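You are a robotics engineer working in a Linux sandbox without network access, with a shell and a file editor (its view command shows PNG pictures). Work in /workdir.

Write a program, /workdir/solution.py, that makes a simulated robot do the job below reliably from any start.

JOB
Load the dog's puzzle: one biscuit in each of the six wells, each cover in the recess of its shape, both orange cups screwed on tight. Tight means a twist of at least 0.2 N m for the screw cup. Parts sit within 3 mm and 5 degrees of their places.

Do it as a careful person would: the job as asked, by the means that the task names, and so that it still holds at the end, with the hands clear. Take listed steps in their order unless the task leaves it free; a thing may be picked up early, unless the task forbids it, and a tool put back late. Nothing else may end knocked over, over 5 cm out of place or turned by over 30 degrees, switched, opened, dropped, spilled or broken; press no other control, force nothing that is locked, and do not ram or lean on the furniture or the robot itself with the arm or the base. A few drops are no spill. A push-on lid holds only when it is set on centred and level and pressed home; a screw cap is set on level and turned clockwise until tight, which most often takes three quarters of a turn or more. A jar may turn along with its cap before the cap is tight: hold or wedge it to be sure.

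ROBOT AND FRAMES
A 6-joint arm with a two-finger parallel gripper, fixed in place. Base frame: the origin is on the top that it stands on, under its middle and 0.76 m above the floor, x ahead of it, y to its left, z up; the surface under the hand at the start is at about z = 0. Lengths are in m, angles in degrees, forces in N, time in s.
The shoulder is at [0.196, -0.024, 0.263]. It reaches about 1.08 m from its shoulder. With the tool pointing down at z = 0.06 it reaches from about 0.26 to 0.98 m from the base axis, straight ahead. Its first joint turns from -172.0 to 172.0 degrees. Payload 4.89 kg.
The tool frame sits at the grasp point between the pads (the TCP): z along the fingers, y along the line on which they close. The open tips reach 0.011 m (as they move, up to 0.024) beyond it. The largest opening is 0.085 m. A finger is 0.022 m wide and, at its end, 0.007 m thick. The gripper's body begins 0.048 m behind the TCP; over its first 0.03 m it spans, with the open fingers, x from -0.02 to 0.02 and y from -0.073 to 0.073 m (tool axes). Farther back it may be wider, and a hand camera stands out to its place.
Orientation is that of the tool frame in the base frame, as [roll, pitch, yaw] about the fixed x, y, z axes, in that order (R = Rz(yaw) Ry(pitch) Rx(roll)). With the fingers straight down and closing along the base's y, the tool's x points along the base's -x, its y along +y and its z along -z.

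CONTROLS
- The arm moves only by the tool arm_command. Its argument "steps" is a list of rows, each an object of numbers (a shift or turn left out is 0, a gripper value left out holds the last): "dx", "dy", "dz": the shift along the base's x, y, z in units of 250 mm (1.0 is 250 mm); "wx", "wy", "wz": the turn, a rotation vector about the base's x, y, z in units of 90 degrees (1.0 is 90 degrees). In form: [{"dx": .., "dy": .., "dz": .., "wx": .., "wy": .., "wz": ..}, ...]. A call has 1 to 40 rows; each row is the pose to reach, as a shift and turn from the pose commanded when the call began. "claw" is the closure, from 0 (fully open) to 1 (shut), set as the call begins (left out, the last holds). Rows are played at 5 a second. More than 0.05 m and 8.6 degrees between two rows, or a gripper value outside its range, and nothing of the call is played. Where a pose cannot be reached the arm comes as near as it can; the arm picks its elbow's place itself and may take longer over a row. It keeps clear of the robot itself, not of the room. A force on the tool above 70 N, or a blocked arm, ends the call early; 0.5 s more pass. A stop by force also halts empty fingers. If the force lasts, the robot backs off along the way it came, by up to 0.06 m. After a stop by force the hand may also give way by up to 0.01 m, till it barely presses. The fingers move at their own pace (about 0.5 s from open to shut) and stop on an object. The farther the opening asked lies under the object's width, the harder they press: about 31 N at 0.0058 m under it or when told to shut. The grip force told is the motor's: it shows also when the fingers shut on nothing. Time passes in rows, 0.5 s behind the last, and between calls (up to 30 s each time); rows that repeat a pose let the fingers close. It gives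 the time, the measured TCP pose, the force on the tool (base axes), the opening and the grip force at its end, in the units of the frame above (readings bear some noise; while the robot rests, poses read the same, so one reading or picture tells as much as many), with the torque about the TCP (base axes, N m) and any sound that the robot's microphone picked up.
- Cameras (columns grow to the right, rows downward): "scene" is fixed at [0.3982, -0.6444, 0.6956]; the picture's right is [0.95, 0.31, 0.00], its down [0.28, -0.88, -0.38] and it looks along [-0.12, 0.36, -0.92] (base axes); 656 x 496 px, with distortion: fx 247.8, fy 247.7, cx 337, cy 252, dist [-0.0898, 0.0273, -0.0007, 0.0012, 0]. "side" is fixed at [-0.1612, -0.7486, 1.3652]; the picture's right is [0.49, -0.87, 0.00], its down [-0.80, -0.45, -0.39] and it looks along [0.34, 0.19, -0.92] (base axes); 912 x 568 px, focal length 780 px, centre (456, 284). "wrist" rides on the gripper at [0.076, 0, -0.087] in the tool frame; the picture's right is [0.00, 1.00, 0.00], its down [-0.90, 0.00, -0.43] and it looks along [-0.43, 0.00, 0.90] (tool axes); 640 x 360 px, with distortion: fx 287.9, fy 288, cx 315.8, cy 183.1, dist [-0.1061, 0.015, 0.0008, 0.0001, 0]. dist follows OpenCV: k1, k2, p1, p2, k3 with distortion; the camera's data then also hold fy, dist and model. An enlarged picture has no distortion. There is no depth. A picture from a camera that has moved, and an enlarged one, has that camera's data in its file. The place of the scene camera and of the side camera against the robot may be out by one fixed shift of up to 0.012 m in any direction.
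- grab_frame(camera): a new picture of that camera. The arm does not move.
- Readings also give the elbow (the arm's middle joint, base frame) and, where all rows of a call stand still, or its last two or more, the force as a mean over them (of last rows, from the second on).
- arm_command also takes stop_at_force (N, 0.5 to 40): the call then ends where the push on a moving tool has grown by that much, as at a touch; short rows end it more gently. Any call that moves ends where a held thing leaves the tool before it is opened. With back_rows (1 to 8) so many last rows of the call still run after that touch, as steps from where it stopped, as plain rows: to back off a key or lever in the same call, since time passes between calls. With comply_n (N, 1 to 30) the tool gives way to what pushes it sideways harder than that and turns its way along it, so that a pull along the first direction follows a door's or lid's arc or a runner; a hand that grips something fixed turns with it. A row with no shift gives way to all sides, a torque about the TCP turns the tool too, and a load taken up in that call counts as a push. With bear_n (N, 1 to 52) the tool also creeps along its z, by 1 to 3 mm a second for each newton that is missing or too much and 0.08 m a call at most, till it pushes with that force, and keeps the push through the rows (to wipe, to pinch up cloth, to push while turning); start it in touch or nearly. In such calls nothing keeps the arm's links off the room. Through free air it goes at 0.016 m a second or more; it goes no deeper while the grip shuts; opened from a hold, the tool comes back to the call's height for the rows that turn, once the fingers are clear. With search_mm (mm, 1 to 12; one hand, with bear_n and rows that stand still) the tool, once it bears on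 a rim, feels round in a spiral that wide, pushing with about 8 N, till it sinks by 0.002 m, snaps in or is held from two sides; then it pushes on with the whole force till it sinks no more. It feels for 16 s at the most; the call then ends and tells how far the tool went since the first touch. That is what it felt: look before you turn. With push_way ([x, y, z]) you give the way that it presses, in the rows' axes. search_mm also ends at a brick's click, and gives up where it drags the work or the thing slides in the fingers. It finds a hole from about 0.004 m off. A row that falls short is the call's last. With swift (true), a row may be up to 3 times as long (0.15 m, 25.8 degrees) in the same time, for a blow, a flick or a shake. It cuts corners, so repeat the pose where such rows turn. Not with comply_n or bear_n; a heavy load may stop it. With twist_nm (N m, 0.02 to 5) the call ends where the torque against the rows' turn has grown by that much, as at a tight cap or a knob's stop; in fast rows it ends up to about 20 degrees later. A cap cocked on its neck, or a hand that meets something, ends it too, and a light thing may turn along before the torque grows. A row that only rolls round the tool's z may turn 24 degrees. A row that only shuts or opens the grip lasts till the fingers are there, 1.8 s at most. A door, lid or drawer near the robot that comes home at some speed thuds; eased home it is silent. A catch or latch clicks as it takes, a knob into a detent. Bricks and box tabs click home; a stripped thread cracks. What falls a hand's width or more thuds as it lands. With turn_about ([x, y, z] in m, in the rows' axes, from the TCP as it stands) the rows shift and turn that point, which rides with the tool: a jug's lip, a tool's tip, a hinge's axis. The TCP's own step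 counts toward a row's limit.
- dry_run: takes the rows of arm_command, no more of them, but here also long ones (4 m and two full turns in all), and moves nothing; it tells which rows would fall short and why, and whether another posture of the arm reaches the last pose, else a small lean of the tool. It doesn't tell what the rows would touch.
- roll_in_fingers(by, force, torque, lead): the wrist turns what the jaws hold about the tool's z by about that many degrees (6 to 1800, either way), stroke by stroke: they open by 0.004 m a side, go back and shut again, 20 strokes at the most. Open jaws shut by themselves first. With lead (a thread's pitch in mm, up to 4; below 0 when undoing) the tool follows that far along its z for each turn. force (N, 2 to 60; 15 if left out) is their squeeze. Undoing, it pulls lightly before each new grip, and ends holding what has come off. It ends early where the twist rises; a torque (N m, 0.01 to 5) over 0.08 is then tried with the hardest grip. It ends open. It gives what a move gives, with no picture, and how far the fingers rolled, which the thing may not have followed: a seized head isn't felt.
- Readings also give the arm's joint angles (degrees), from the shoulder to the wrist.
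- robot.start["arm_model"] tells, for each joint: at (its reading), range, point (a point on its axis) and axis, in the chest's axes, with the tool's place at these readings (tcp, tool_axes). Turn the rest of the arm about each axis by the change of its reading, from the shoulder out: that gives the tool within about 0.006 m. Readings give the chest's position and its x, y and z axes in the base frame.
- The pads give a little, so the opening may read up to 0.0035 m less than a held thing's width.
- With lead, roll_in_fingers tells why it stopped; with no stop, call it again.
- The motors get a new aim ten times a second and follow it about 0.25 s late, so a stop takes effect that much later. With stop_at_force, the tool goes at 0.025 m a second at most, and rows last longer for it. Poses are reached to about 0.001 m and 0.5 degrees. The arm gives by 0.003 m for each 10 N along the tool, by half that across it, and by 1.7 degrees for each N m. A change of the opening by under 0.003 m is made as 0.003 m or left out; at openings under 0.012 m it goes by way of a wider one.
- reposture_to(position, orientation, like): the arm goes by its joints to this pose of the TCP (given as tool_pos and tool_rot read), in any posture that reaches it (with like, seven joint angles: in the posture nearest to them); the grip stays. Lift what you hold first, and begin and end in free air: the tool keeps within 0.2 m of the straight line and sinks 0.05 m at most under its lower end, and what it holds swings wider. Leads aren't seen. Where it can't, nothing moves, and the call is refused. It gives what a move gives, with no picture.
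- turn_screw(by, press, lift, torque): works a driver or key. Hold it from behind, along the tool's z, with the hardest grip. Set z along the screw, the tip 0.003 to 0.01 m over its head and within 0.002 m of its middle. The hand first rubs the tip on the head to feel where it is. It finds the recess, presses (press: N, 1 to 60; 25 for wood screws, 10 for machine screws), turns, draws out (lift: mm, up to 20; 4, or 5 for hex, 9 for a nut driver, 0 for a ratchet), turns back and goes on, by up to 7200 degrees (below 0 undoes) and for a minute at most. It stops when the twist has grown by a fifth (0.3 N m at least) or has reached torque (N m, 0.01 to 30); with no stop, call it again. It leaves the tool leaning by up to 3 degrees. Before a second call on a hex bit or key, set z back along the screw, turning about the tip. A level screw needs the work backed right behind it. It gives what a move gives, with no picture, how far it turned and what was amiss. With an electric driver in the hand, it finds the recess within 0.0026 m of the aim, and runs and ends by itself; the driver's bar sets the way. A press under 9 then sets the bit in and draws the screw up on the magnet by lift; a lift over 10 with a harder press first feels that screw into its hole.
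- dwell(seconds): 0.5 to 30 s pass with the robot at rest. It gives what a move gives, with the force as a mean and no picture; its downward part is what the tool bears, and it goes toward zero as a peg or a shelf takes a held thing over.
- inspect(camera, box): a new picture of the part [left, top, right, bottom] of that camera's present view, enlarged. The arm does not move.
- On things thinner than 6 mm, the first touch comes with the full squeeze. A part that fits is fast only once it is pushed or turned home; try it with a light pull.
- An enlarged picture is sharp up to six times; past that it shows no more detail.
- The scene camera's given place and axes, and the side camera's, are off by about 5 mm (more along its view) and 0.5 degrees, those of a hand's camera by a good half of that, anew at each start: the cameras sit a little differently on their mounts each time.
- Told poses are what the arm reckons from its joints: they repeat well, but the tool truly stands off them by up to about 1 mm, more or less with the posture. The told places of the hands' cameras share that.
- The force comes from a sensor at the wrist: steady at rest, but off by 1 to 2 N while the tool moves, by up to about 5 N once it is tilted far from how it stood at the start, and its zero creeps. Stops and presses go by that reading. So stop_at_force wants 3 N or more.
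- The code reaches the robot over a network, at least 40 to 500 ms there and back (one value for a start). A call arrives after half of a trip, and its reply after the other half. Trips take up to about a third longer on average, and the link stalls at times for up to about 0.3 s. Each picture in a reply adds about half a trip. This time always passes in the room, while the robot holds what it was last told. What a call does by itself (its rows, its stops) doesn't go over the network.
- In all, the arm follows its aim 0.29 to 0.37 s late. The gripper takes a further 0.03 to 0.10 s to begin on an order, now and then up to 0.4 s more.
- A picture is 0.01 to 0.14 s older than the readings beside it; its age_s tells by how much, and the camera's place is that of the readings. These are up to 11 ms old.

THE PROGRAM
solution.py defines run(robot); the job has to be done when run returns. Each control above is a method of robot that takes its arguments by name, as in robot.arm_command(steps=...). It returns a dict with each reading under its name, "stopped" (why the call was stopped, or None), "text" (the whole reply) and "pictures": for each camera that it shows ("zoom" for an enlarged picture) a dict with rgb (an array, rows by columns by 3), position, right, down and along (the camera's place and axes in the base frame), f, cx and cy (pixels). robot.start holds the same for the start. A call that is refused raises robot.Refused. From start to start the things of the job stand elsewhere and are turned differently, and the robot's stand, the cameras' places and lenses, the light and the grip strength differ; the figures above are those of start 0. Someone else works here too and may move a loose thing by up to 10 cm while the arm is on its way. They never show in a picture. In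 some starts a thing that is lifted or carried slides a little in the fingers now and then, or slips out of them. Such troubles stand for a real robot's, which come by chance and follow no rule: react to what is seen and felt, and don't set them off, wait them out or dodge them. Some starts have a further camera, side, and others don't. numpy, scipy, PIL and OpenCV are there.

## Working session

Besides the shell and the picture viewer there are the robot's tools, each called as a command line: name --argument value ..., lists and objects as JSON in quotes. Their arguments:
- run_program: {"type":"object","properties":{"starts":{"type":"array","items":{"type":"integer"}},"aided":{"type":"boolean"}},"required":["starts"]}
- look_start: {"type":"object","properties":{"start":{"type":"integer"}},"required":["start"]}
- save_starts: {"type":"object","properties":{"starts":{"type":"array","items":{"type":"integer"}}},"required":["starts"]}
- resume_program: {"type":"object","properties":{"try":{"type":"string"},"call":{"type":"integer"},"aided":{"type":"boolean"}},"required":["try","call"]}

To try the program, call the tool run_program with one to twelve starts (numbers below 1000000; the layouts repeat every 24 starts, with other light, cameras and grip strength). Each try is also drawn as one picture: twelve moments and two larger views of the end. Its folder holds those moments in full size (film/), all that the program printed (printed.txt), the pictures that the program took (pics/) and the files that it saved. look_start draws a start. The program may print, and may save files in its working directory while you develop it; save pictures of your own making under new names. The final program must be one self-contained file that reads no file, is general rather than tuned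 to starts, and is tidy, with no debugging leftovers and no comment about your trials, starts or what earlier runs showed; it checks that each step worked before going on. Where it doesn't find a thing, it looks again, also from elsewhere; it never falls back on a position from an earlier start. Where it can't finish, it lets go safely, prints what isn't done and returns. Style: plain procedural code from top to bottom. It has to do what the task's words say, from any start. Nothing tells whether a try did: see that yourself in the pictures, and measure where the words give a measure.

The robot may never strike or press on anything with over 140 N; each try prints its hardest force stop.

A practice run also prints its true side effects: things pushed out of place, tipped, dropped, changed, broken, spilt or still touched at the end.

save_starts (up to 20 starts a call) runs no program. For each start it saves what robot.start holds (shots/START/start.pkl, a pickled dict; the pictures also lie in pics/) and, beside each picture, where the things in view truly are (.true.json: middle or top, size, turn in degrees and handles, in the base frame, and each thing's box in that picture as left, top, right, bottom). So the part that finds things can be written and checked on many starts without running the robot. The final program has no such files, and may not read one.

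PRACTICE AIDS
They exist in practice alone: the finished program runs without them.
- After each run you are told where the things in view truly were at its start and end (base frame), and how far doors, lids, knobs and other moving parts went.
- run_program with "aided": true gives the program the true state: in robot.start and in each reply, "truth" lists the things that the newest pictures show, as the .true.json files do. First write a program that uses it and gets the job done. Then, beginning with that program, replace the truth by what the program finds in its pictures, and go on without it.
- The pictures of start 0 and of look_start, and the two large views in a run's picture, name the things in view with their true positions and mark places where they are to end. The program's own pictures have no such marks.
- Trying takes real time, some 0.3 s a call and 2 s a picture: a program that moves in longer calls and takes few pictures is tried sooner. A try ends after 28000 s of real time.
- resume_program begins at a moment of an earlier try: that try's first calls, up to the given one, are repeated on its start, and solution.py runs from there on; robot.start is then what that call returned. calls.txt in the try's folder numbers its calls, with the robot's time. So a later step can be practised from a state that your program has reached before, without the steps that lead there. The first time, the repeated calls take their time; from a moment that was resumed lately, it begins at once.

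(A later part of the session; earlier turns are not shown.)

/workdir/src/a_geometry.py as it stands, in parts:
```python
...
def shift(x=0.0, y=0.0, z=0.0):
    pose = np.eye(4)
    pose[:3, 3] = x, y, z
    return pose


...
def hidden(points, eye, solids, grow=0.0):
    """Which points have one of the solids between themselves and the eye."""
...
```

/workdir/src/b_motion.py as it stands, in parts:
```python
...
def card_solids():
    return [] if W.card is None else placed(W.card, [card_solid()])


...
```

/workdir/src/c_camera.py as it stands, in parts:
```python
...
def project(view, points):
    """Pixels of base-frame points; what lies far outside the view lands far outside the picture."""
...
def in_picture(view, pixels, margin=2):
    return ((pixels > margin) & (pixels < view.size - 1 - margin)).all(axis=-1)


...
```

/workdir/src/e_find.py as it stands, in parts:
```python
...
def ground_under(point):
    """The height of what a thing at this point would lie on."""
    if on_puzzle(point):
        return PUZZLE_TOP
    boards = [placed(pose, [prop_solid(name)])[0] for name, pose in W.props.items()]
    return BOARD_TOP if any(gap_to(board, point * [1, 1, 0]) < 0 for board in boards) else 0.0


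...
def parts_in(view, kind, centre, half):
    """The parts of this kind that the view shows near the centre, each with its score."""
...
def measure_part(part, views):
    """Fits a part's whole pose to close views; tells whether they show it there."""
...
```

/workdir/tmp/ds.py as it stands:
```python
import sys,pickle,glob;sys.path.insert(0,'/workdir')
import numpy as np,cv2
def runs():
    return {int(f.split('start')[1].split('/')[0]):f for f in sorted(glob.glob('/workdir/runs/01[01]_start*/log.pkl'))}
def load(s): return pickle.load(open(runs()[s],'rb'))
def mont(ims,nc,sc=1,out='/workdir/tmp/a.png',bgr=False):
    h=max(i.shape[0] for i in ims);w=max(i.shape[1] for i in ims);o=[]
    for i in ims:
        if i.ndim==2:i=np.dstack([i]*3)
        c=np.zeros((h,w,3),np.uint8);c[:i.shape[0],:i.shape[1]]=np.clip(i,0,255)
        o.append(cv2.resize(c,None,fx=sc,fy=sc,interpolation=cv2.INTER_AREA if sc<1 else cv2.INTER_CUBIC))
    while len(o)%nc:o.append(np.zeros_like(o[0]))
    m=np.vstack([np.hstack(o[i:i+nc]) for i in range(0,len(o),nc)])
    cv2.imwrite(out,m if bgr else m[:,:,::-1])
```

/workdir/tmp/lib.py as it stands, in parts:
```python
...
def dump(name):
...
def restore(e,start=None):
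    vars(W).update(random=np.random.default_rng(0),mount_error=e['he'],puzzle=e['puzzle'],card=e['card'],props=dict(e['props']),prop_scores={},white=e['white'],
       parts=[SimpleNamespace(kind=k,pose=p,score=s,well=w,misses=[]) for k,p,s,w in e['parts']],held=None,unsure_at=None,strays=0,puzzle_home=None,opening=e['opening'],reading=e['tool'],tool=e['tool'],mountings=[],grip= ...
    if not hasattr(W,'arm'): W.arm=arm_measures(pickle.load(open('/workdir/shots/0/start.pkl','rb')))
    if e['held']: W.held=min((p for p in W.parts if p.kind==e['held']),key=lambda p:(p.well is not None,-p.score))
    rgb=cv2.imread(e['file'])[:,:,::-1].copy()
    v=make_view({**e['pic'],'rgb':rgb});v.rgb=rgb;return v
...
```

View /workdir/runs/038_start203/film.png

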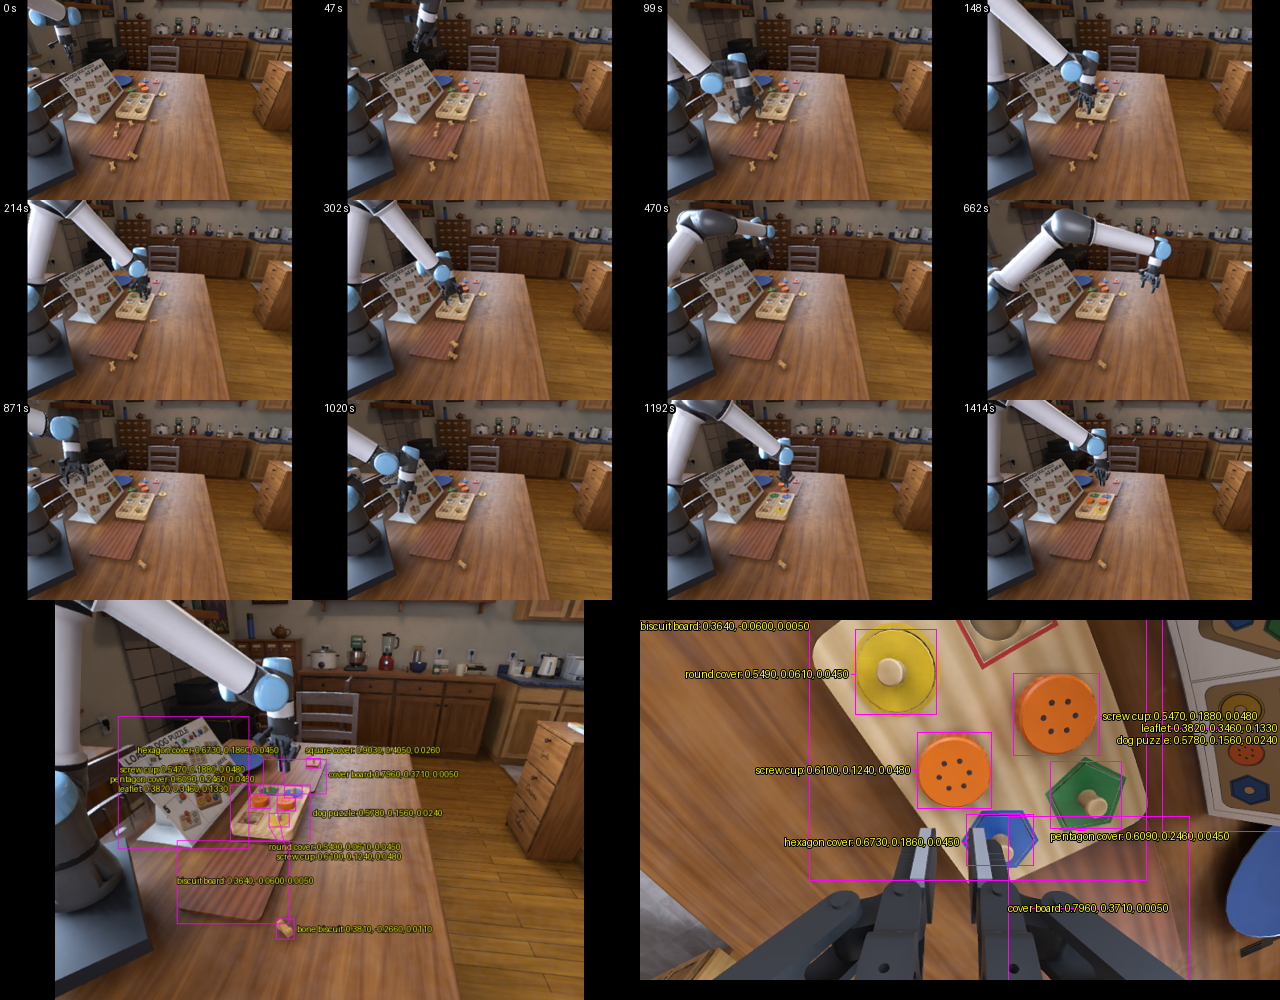

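```bash
cd /workdir/tmp; cat d8.py; python d8.py 030 2>&1 | tail -130 | cut -c1-150; cat x_drop.py; ls x_*
```

```text
from lib import *
import re
NAME={'biscuit':'bone biscuit','cup':'screw cup'}
for d in sorted(glob.glob(f'/workdir/runs/{sys.argv[1]}_*')):
    D=pickle.load(open(d+'/dump.pkl','rb')); L=open(d+'/log.txt').read().split('\n'); print(os.path.basename(d))
    for i,l in enumerate(L):
        if 'DROP' in l:
            k=l.split()[1]; n=int(next(re.search(r'#(\d+)',x) for x in L[i:] if re.search(r'\[\d+s #',x)).group(1))
            at=np.array([float(x) for x in l.split('<')[1].split()[:3]])/1e3
            before=[t for e in D if e['n']<n for t in (e['truth'] or []) if t['name']==NAME.get(k,k+' cover')]
            res=None
            for e in [e for e in D if e['n']>n][:8]:
                T=[t for t in e['truth'] if t['name']==NAME.get(k,k+' cover') and not any(np.linalg.norm(np.array(t['centre'])-b['centre'])<.003 for b in before[-60:])]
                if T: res=min(T,key=lambda t:np.linalg.norm(np.array(t['centre'])-at)); pz=e['puzzle']; break
            if res:
                q=apply(inverse(pz),res['centre'])*1e3
                onp=abs(q[0])<160 and abs(q[1])<118
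                if res['tilt']>20 or onp or len(sys.argv)>2: print('  #',n,k,'in puzzle frame',q.round(),'tilt',res['tilt'],'z',res['foot_top_z'],'moved',round(np.linalg.norm((res['centre']-at)[:2])*1e3))
            else: print('  #',n,k,'?',l.split('>')[1])
    print('  drops',sum('DROP' in l for l in L))
030_start48
  # 65 biscuit in puzzle frame [-121.   59.   42.] tilt 0 z [0.036, 0.048] moved 1
  # 140 biscuit in puzzle frame [ 80. -46.  29.] tilt 90 z [0.009, 0.05] moved 16
  # 227 biscuit in puzzle frame [-238. -118.    6.] tilt 180 z [0.0, 0.012] moved 40
  # 249 biscuit in puzzle frame [-62. -74.  42.] tilt 180 z [0.036, 0.048] moved 1
  # 324 biscuit in puzzle frame [-93.  36.  27.] tilt 38 z [0.008, 0.045] moved 25
  # 644 pentagon in puzzle frame [103.  35.  52.] tilt 0 z [0.036, 0.067] moved 4
  # 687 hexagon in puzzle frame [158. -45.  32.] tilt 69 z [-0.014, 0.077] moved 23
  drops 13
030_start49
  # 85 biscuit in puzzle frame [96. 44. 26.] tilt 145 z [0.009, 0.043] moved 29
  # 126 biscuit in puzzle frame [-93. -55.  30.] tilt 68 z [0.007, 0.053] moved 29
  # 207 biscuit in puzzle frame [50. 10. 42.] tilt 0 z [0.036, 0.048] moved 2
  # 305 biscuit in puzzle frame [-147.  -82.   11.] tilt 90 z [0.0, 0.022] moved 21
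  # 786 pentagon ?  <88.1 45.1 47.7 y72.0 t0.3
  # 811 pentagon ?  <88.5 45.1 54.8 y143.9 t0.0
  # 885 pentagon ?  <87.9 45.0 61.2 y144.3 t0.3
  # 910 pentagon ?  <88.1 45.1 54.0 y-0.1 t0.0
  # 1033 cup in puzzle frame [178.   7.  23.] tilt 180 z [0.01, 0.033] moved 72
  drops 13
030_start53
  # 42 biscuit in puzzle frame [-99. -40.  29.] tilt 90 z [0.006, 0.051] moved 35
  # 115 biscuit in puzzle frame [-27.  -4.  42.] tilt 0 z [0.036, 0.048] moved 1
  # 220 biscuit in puzzle frame [  50. -187.   10.] tilt 29 z [0.0, 0.021] moved 23
  # 245 biscuit in puzzle frame [  69. -186.   14.] tilt 155 z [0.0, 0.029] moved 30
  # 302 biscuit in puzzle frame [ 148. -191.    6.] tilt 180 z [0.0, 0.012] moved 31
  # 324 biscuit in puzzle frame [ 120. -137.    6.] tilt 180 z [0.0, 0.012] moved 4
  # 371 square in puzzle frame [-88.  62.  49.] tilt 11 z [0.029, 0.07] moved 7
  # 396 square in puzzle frame [-87.  47.  45.] tilt 0 z [0.029, 0.06] moved 2
  # 446 pentagon in puzzle frame [ 32. 129.  30.] tilt 41 z [-0.009, 0.068] moved 49
  # 537 round in puzzle frame [-115.   21.   63.] tilt 27 z [0.034, 0.092] moved 2
  # 627 round in puzzle frame [-103.   -7.   53.] tilt 2 z [0.035, 0.07] moved 4
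  # 649 round in puzzle frame [-82. -43.  55.] tilt 24 z [0.024, 0.086] moved 6
  # 708 hexagon in puzzle frame [ 88. -45.  45.] tilt 0 z [0.029, 0.06] moved 0
  # 737 hexagon in puzzle frame [ 83. -44.  76.] tilt 3 z [0.059, 0.094] moved 5
  # 809 cup in puzzle frame [-26. 110.  29.] tilt 90 z [-0.004, 0.062] moved 76
  drops 17
030_start54
  # 94 biscuit in puzzle frame [-85. -44.  21.] tilt 90 z [0.009, 0.031] moved 14
  # 137 biscuit in puzzle frame [ -6. -46.  21.] tilt 90 z [0.009, 0.031] moved 12
  # 159 biscuit in puzzle frame [-51. -76.  43.] tilt 0 z [0.036, 0.048] moved 3
  # 232 biscuit in puzzle frame [ -80. -147.    6.] tilt 180 z [0.0, 0.012] moved 46
  # 421 biscuit in puzzle frame [-416.  -24.   16.] tilt 180 z [0.01, 0.022] moved 20
  # 443 biscuit in puzzle frame [-345.  -43.   16.] tilt 180 z [0.01, 0.022] moved 1
  # 544 square in puzzle frame [-46.  33.  59.] tilt 15 z [0.036, 0.081] moved 15
  # 593 pentagon in puzzle frame [132.  71.  52.] tilt 0 z [0.036, 0.067] moved 3
  # 615 pentagon in puzzle frame [89. 43. 45.] tilt 0 z [0.029, 0.06] moved 2
  # 695 round in puzzle frame [  30. -138.   17.] tilt 134 z [-0.019, 0.053] moved 35
  # 830 cup in puzzle frame [190. -12.  23.] tilt 180 z [0.01, 0.033] moved 56
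  drops 18
030_start59
  # 44 biscuit in puzzle frame [-83. -56.  28.] tilt 48 z [0.009, 0.047] moved 24
  # 66 biscuit in puzzle frame [-18. -71.  51.] tilt 28 z [0.036, 0.066] moved 7
  # 120 biscuit in puzzle frame [-94. -42.  28.] tilt 132 z [0.007, 0.049] moved 26
  # 142 biscuit in puzzle frame [53.  4. 42.] tilt 0 z [0.036, 0.048] moved 2
  # 215 biscuit in puzzle frame [-133. -141.    6.] tilt 180 z [0.0, 0.012] moved 58
  # 269 biscuit in puzzle frame [-188. -107.    6.] tilt 180 z [0.0, 0.012] moved 57
  # 298 biscuit in puzzle frame [-1. 45. 15.] tilt 0 z [0.009, 0.021] moved 25
  # 573 round in puzzle frame [   4. -165.   16.] tilt 180 z [0.0, 0.031] moved 73
  # 691 hexagon in puzzle frame [157. -38.  42.] tilt 38 z [0.009, 0.074] moved 1
  # 828 cup in puzzle frame [ 22. -43.  55.] tilt 16 z [0.033, 0.077] moved 4
  # 849 cup in puzzle frame [ 26. -44.  55.] tilt 16 z [0.033, 0.077] moved 8
  drops 12
030_start65
  # 64 biscuit in puzzle frame [-87.  44.  15.] tilt 0 z [0.009, 0.021] moved 19
  # 270 biscuit in puzzle frame [197. 133.   6.] tilt 180 z [0.0, 0.012] moved 58
  # 326 biscuit in puzzle frame [ 97. 114.   7.] tilt 0 z [0.0, 0.012] moved 8
  # 348 biscuit in puzzle frame [95. 94. 43.] tilt 0 z [0.036, 0.048] moved 2
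  # 593 square in puzzle frame [-74. -46.  52.] tilt 0 z [0.036, 0.067] moved 1
  # 658 pentagon in puzzle frame [101.  26.  52.] tilt 0 z [0.036, 0.067] moved 5
  # 722 round in puzzle frame [-71. -86.  52.] tilt 0 z [0.036, 0.067] moved 1
  drops 18

_CAP[0] = 3200
_rng = np.random.default_rng(); _fo = follow; _nd = [0]; _fresh = [False]
_tk = take
def take(kind):
    _tk(kind); _fresh[0] = _nd[0] < 2
    _nd[0] = _nd[0] + 1 if _fresh[0] else 0
def follow(poses, **o):
    poses = list(poses)
    if W.held is not None and _fresh[0] and _stack and _stack[-1] == "line_up" and len(poses) > 3:
        _fresh[0] = False
        k = int(_rng.integers(1, len(poses)))
        _fo(poses[:k]); kind = W.held.kind; at = W.tool @ W.grip
        rest = (poses[k:k + 4] + [poses[-1]] * 3)[:4]
        let_fall()
        r = W.robot.arm_command(steps=rows_through(rest), claw=claw_for(W.opening + 0.012))
        note(r, rest[-1]); W.unsure_at = (W.tool @ W.grip)[:3, 3] * [1, 1, 0]
        _w("DROP", kind, _f(at), _f(inverse(W.puzzle) @ at))
        raise Failed(f"(test) dropped {kind}")
    return _fo(poses, **o)
def twist_tight():
    return True
_rc = roll_cup
def screw_cup(neck):
    take("cup"); cup = W.held
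    lower_into(lambda: [well_pose(neck, NECK_TOP - 0.008) @ turn(z=yaw) @ inverse(W.grip) for yaw in range(0, 360, 30)], 0.005)
    cup.well = neck; release()
x_card.py
x_dent.py
x_dent2.py
x_dent3.py
x_depth.py
x_drag.py
x_drop.py
x_edge.py
x_jam.py
x_nudge.py
```

```bash
cd /workdir/runs; ls -d 01[5689]* 02[059]* 03[468]* | wc -l; grep -H "slipped\|Not done\|Stopped" 01[5689]*/printed.txt 02[059]*/printed.txt 03[468]*/printed.txt | sed 's/printed.txt://' | cut -c1-130; cat ../tmp/x_edge.py
```

```text
88
018_start102/At the square well: the biscuit slipped out of the fingers.
018_start103/Not done: the biscuit of the round well.
018_start103/Not done: the cover of the round well.
018_start104/Not done: the biscuit of the round well.
018_start104/Not done: the cover of the round well.
018_start107/At the round well: the biscuit slipped out of the fingers.
018_start107/Not done: the biscuit of the round well.
018_start107/Not done: the cover of the round well.
018_start97/At the near neck well: the biscuit slipped out of the fingers.
019_start115/Stopped: the puzzle was lost from sight.
019_start115/Not done: the biscuit of the square well.
019_start115/Not done: the cover of the square well.
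019_start115/Not done: the biscuit of the pentagon well.
019_start115/Not done: the cover of the pentagon well.
019_start115/Not done: the biscuit of the round well.
019_start115/Not done: the cover of the round well.
019_start115/Not done: the biscuit of the hexagon well.
019_start115/Not done: the cover of the hexagon well.
019_start115/Not done: the biscuit of the far neck well.
019_start115/Not done: the cup of the far neck well.
019_start115/Not done: the biscuit of the near neck well.
019_start115/Not done: the cup of the near neck well.
029_start156/At the round well: the round slipped out of the fingers.
029_start162/At the hexagon well: the biscuit slipped out of the fingers.
029_start162/At the far neck well: the biscuit slipped out of the fingers.
034_start166/At the square well: the biscuit slipped out of the fingers.
034_start166/At the far neck well: the cup slipped out of the fingers.
034_start170/At the square well: the biscuit slipped out of the fingers.
034_start170/Not done: the cup of the far neck well.
034_start171/At the near neck well: the biscuit slipped out of the fingers.
034_start173/Not done: the biscuit of the hexagon well.
034_start173/Not done: the cover of the hexagon well.
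036_start173/At the far neck well: the cup slipped out of the fingers.
036_start173/Not done: the cup of the far neck well.
036_start192/At the near neck well: the cup slipped out of the fingers.
036_start196/At the hexagon well: the hexagon slipped out of the fingers.
038_start203/At the round well: the biscuit slipped out of the fingers.
038_start203/At the square well: the biscuit slipped out of the fingers.
038_start203/Not done: the biscuit of the square well.
038_start203/Not done: the cover of the square well.
038_start208/At the square well: the biscuit slipped out of the fingers.

_CAP[0] = 3000
_rng = np.random.default_rng(); _n = [0]
_tk = take; _lvl = [0]
def take(kind):
    _lvl[0] += 1
    try: _tk(kind)
    finally: _lvl[0] -= 1
    if _lvl[0]: return
    _n[0] += 1
    if _n[0] % 2 == 0 or kind == "cup": return
    src = apply(inverse(W.puzzle), W.held.pose[:3, 3]); sx = np.sign(src[0])
    out = _rng.uniform(0.002, 0.008) if kind == "biscuit" else _rng.uniform(0.004, 0.02)
    for yaw in sorted((90, 270), key=lambda y: wrist_turn(W.puzzle @ shift(sx * .14, 0, .066) @ turn(z=y) @ inverse(W.grip))):
        goal = W.puzzle @ shift(sx * (0.14 + out), _rng.uniform(-0.06, 0.06), 0.068) @ turn(z=yaw) @ inverse(W.grip)
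        if travel(goal): break
    else: return
    at = W.tool @ W.grip; let_fall(); set_opening(W.opening + 0.012)
    _w("DROP", kind, _f(at), _f(inverse(W.puzzle) @ at))
    raise Failed(f"(test) dropped {kind}")
def screw_cup(k): pass
def put_card_back(): pass
```

```bash
cd /workdir/tmp; cat > q16.py <<'E'
from lib import *
ims=[]
def crops(name,pred,maxn):
    D=dump(name); out=[]
    for e in D:
        T=[t for t in e['truth'] or [] if pred(t,e)]
        if not T or 'file' not in e or e['white'] is None: continue
        v=restore(e); c=np.array(T[0]['centre']); q=project(v,c); d=np.linalg.norm(c-v.camera[:3,3]); r=0.055*v.focal[0]/d
        if d<0.3 and in_picture(v,q,r*0.4) and not hidden(c[None],v.camera[:3,3],v.hand)[0]:
            M=np.array([[120/r,0,120-q[0]*120/r],[0,120/r,120-q[1]*120/r]])
            im=cv2.warpAffine(v.rgb,M,(240,240),flags=cv2.INTER_CUBIC); cv2.putText(im,f"{name[-3:]} {e['n']} t{T[0]['tilt']}",(3,14),0,0.5,(255,255,255),1); out.append((-r,im))
    return [im for _,im in sorted(out,key=lambda x:x[0])[:maxn]]
B=lambda t,e:t['name']=='bone biscuit' and 80<t['tilt']<100 and t['centre'][2]<0.0125
C=lambda t,e:'cover' in t['name'] and 'board' not in t['name'] and t.get('tilt',0)>35
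U=lambda t,e:t['name']=='screw cup' and t['tilt']>35
for n,p,k in (('038_start203',B,3),('030_start49',B,3),('030_start48',C,2),('030_start53',C,2),('030_start54',C,2),('030_start59',C,3),('030_start49',U,2),('030_start53',U,2),('030_start54',U,2),('036_start173',U,3)):
    ims+=crops(n,p,k)
mont(ims,6,1.0)
E
python q16.py
```

```text
(no output)
```

View /workdir/tmp/a.png

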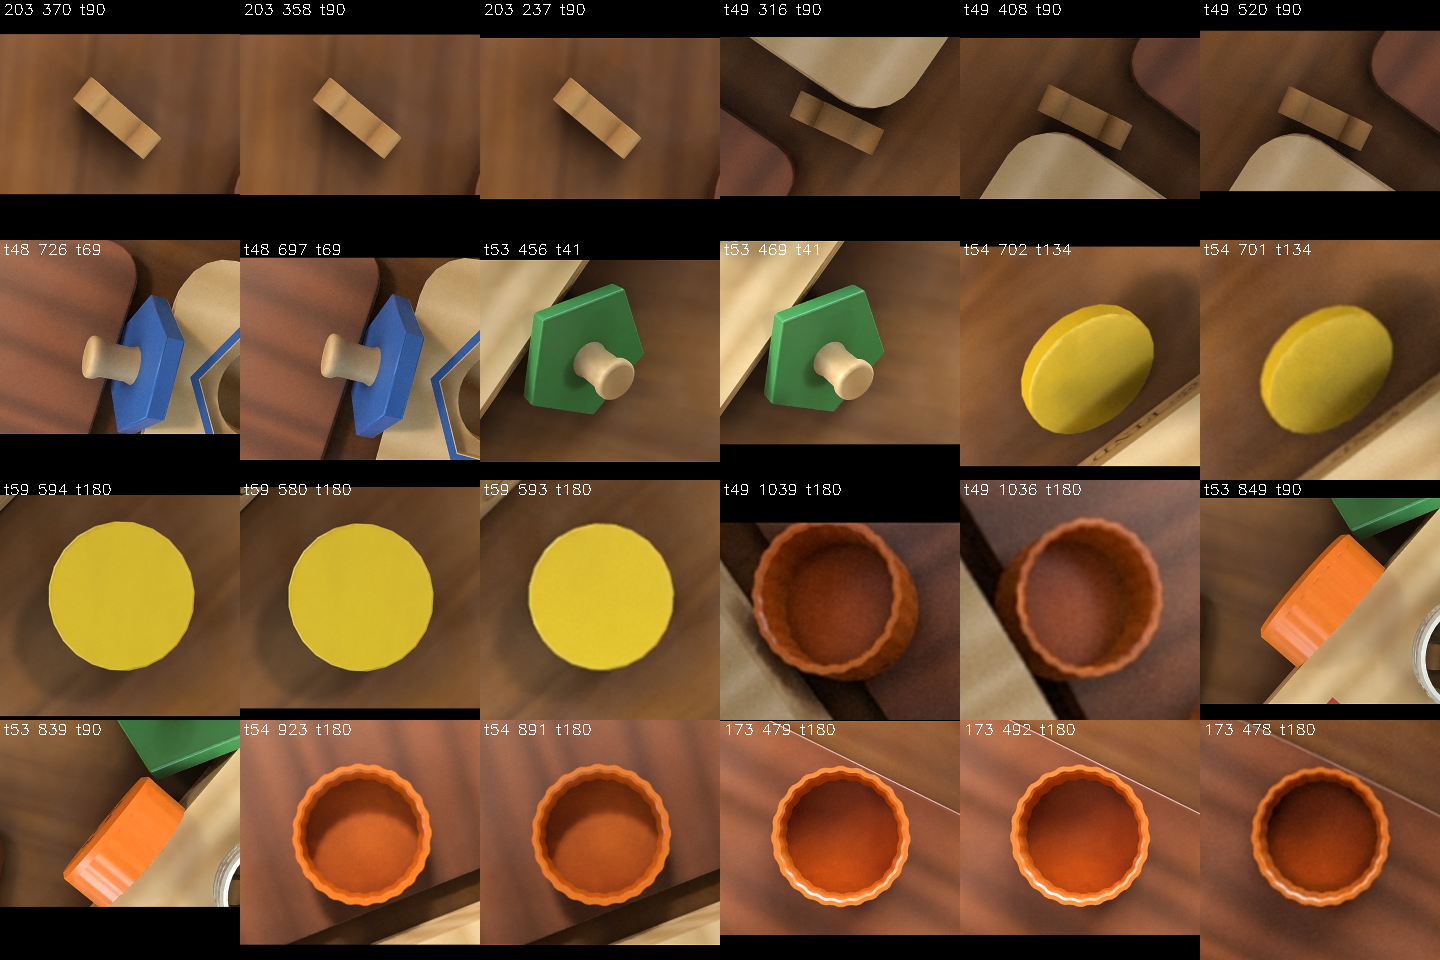

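```bash
cd /workdir/tmp; cat > q17.py <<'E'
from lib import *
def kind_of(t): return {'bone biscuit':'biscuit','screw cup':'cup'}.get(t['name'],t['name'].split()[0])
B=lambda t:t['name']=='bone biscuit' and 80<t['tilt']<100 and t['centre'][2]<0.0125
C=lambda t:'cover' in t['name'] and 'board' not in t['name'] and t.get('tilt',0)>35
U=lambda t:t['name']=='screw cup' and t['tilt']>35
for name in ('038_start203','030_start49','030_start48','030_start53','030_start54','030_start59','036_start173'):
    D=dump(name); res={}
    for e in D:
        if 'file' not in e or e['white'] is None or e['held']: continue
        for t in e['truth'] or []:
            if not (B(t) or C(t) or U(t)): continue
            k=kind_of(t); key=(k,t['tilt']); r=res.setdefault(key,[])
            if len(r)>9: continue
            v=restore(e); c=np.array(t['centre']); q=project(v,c); d=np.linalg.norm(c-v.camera[:3,3])
            if not (d<0.45 and in_picture(v,q,25) and not hidden(c[None],v.camera[:3,3],v.hand+card_solids(),0.01)[0]): continue
            if v.focal[0]>400:
                p=SimpleNamespace(kind=k,pose=shift(c[0],c[1],ground_under(c)),score=.5,misses=[],well=None)
                near=[x for x in parts_in(v,k,c,0.05)]
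                if near: p.pose=near[0].pose
                r.append(f'close:{measure_part(p,[v])}')
            else:
                P=[p for p in parts_in(v,k,c,0.1) if np.linalg.norm((p.pose[:3,3]-c)[:2])<0.035]
                r.append(f"{d:.2f}:"+(f"{max(p.score for p in P):.2f}" if P else '-'))
    for key,r in res.items(): print(name,key,*r)
E
python q17.py
```

```text
038_start203 ('biscuit', 90) 0.38:0.49 0.19:0.32 close:False 0.44:0.50 0.19:0.33 close:False 0.37:0.52 0.27:0.42 0.19:0.33 close:False
030_start49 ('biscuit', 90) 0.28:0.45 0.19:0.31 close:False 0.39:0.44 0.19:- close:False 0.40:0.48 0.33:0.35 0.19:- close:False
030_start49 ('cup', 180) 0.30:0.53 0.21:0.50
030_start48 ('biscuit', 90) 0.36:-
030_start48 ('hexagon', 69) 0.26:- 0.35:- 0.17:- close:False 0.37:- 0.43:- 0.17:- close:False 0.25:- 0.25:0.43
030_start53 ('pentagon', 41) 0.27:- 0.41:0.68 0.18:- close:False 0.36:- 0.41:0.68 0.18:- close:False 0.32:0.57 0.41:0.70
030_start53 ('pentagon', 40) 0.29:-
030_start53 ('pentagon', 38) 0.29:- 0.41:0.73 0.19:0.46 0.36:- 0.19:0.42 0.33:0.60
030_start53 ('cup', 90) 0.40:- 0.18:- close:False 0.36:0.42 0.18:- close:False 0.44:- 0.31:- 0.25:-
030_start54 ('round', 134) 0.28:0.47 0.18:- close:False 0.37:- 0.41:- 0.37:- 0.31:- 0.33:0.48
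030_start54 ('cup', 180) 0.26:0.57 0.19:0.59 close:True close:False 0.18:0.59 close:True close:True 0.18:0.58 close:True close:True
030_start59 ('round', 180) 0.30:0.47 0.19:- close:False 0.19:- close:False 0.36:0.50 0.26:0.42 0.30:0.51 0.36:0.51 0.26:-
030_start59 ('hexagon', 38) 0.25:- 0.17:- close:False 0.36:0.43 0.16:- close:False 0.43:- 0.26:- 0.30:-
036_start173 ('cup', 180) 0.29:0.53 0.18:0.47 close:True 0.18:0.45 close:True 0.34:0.52 0.29:0.52 0.23:0.49
```

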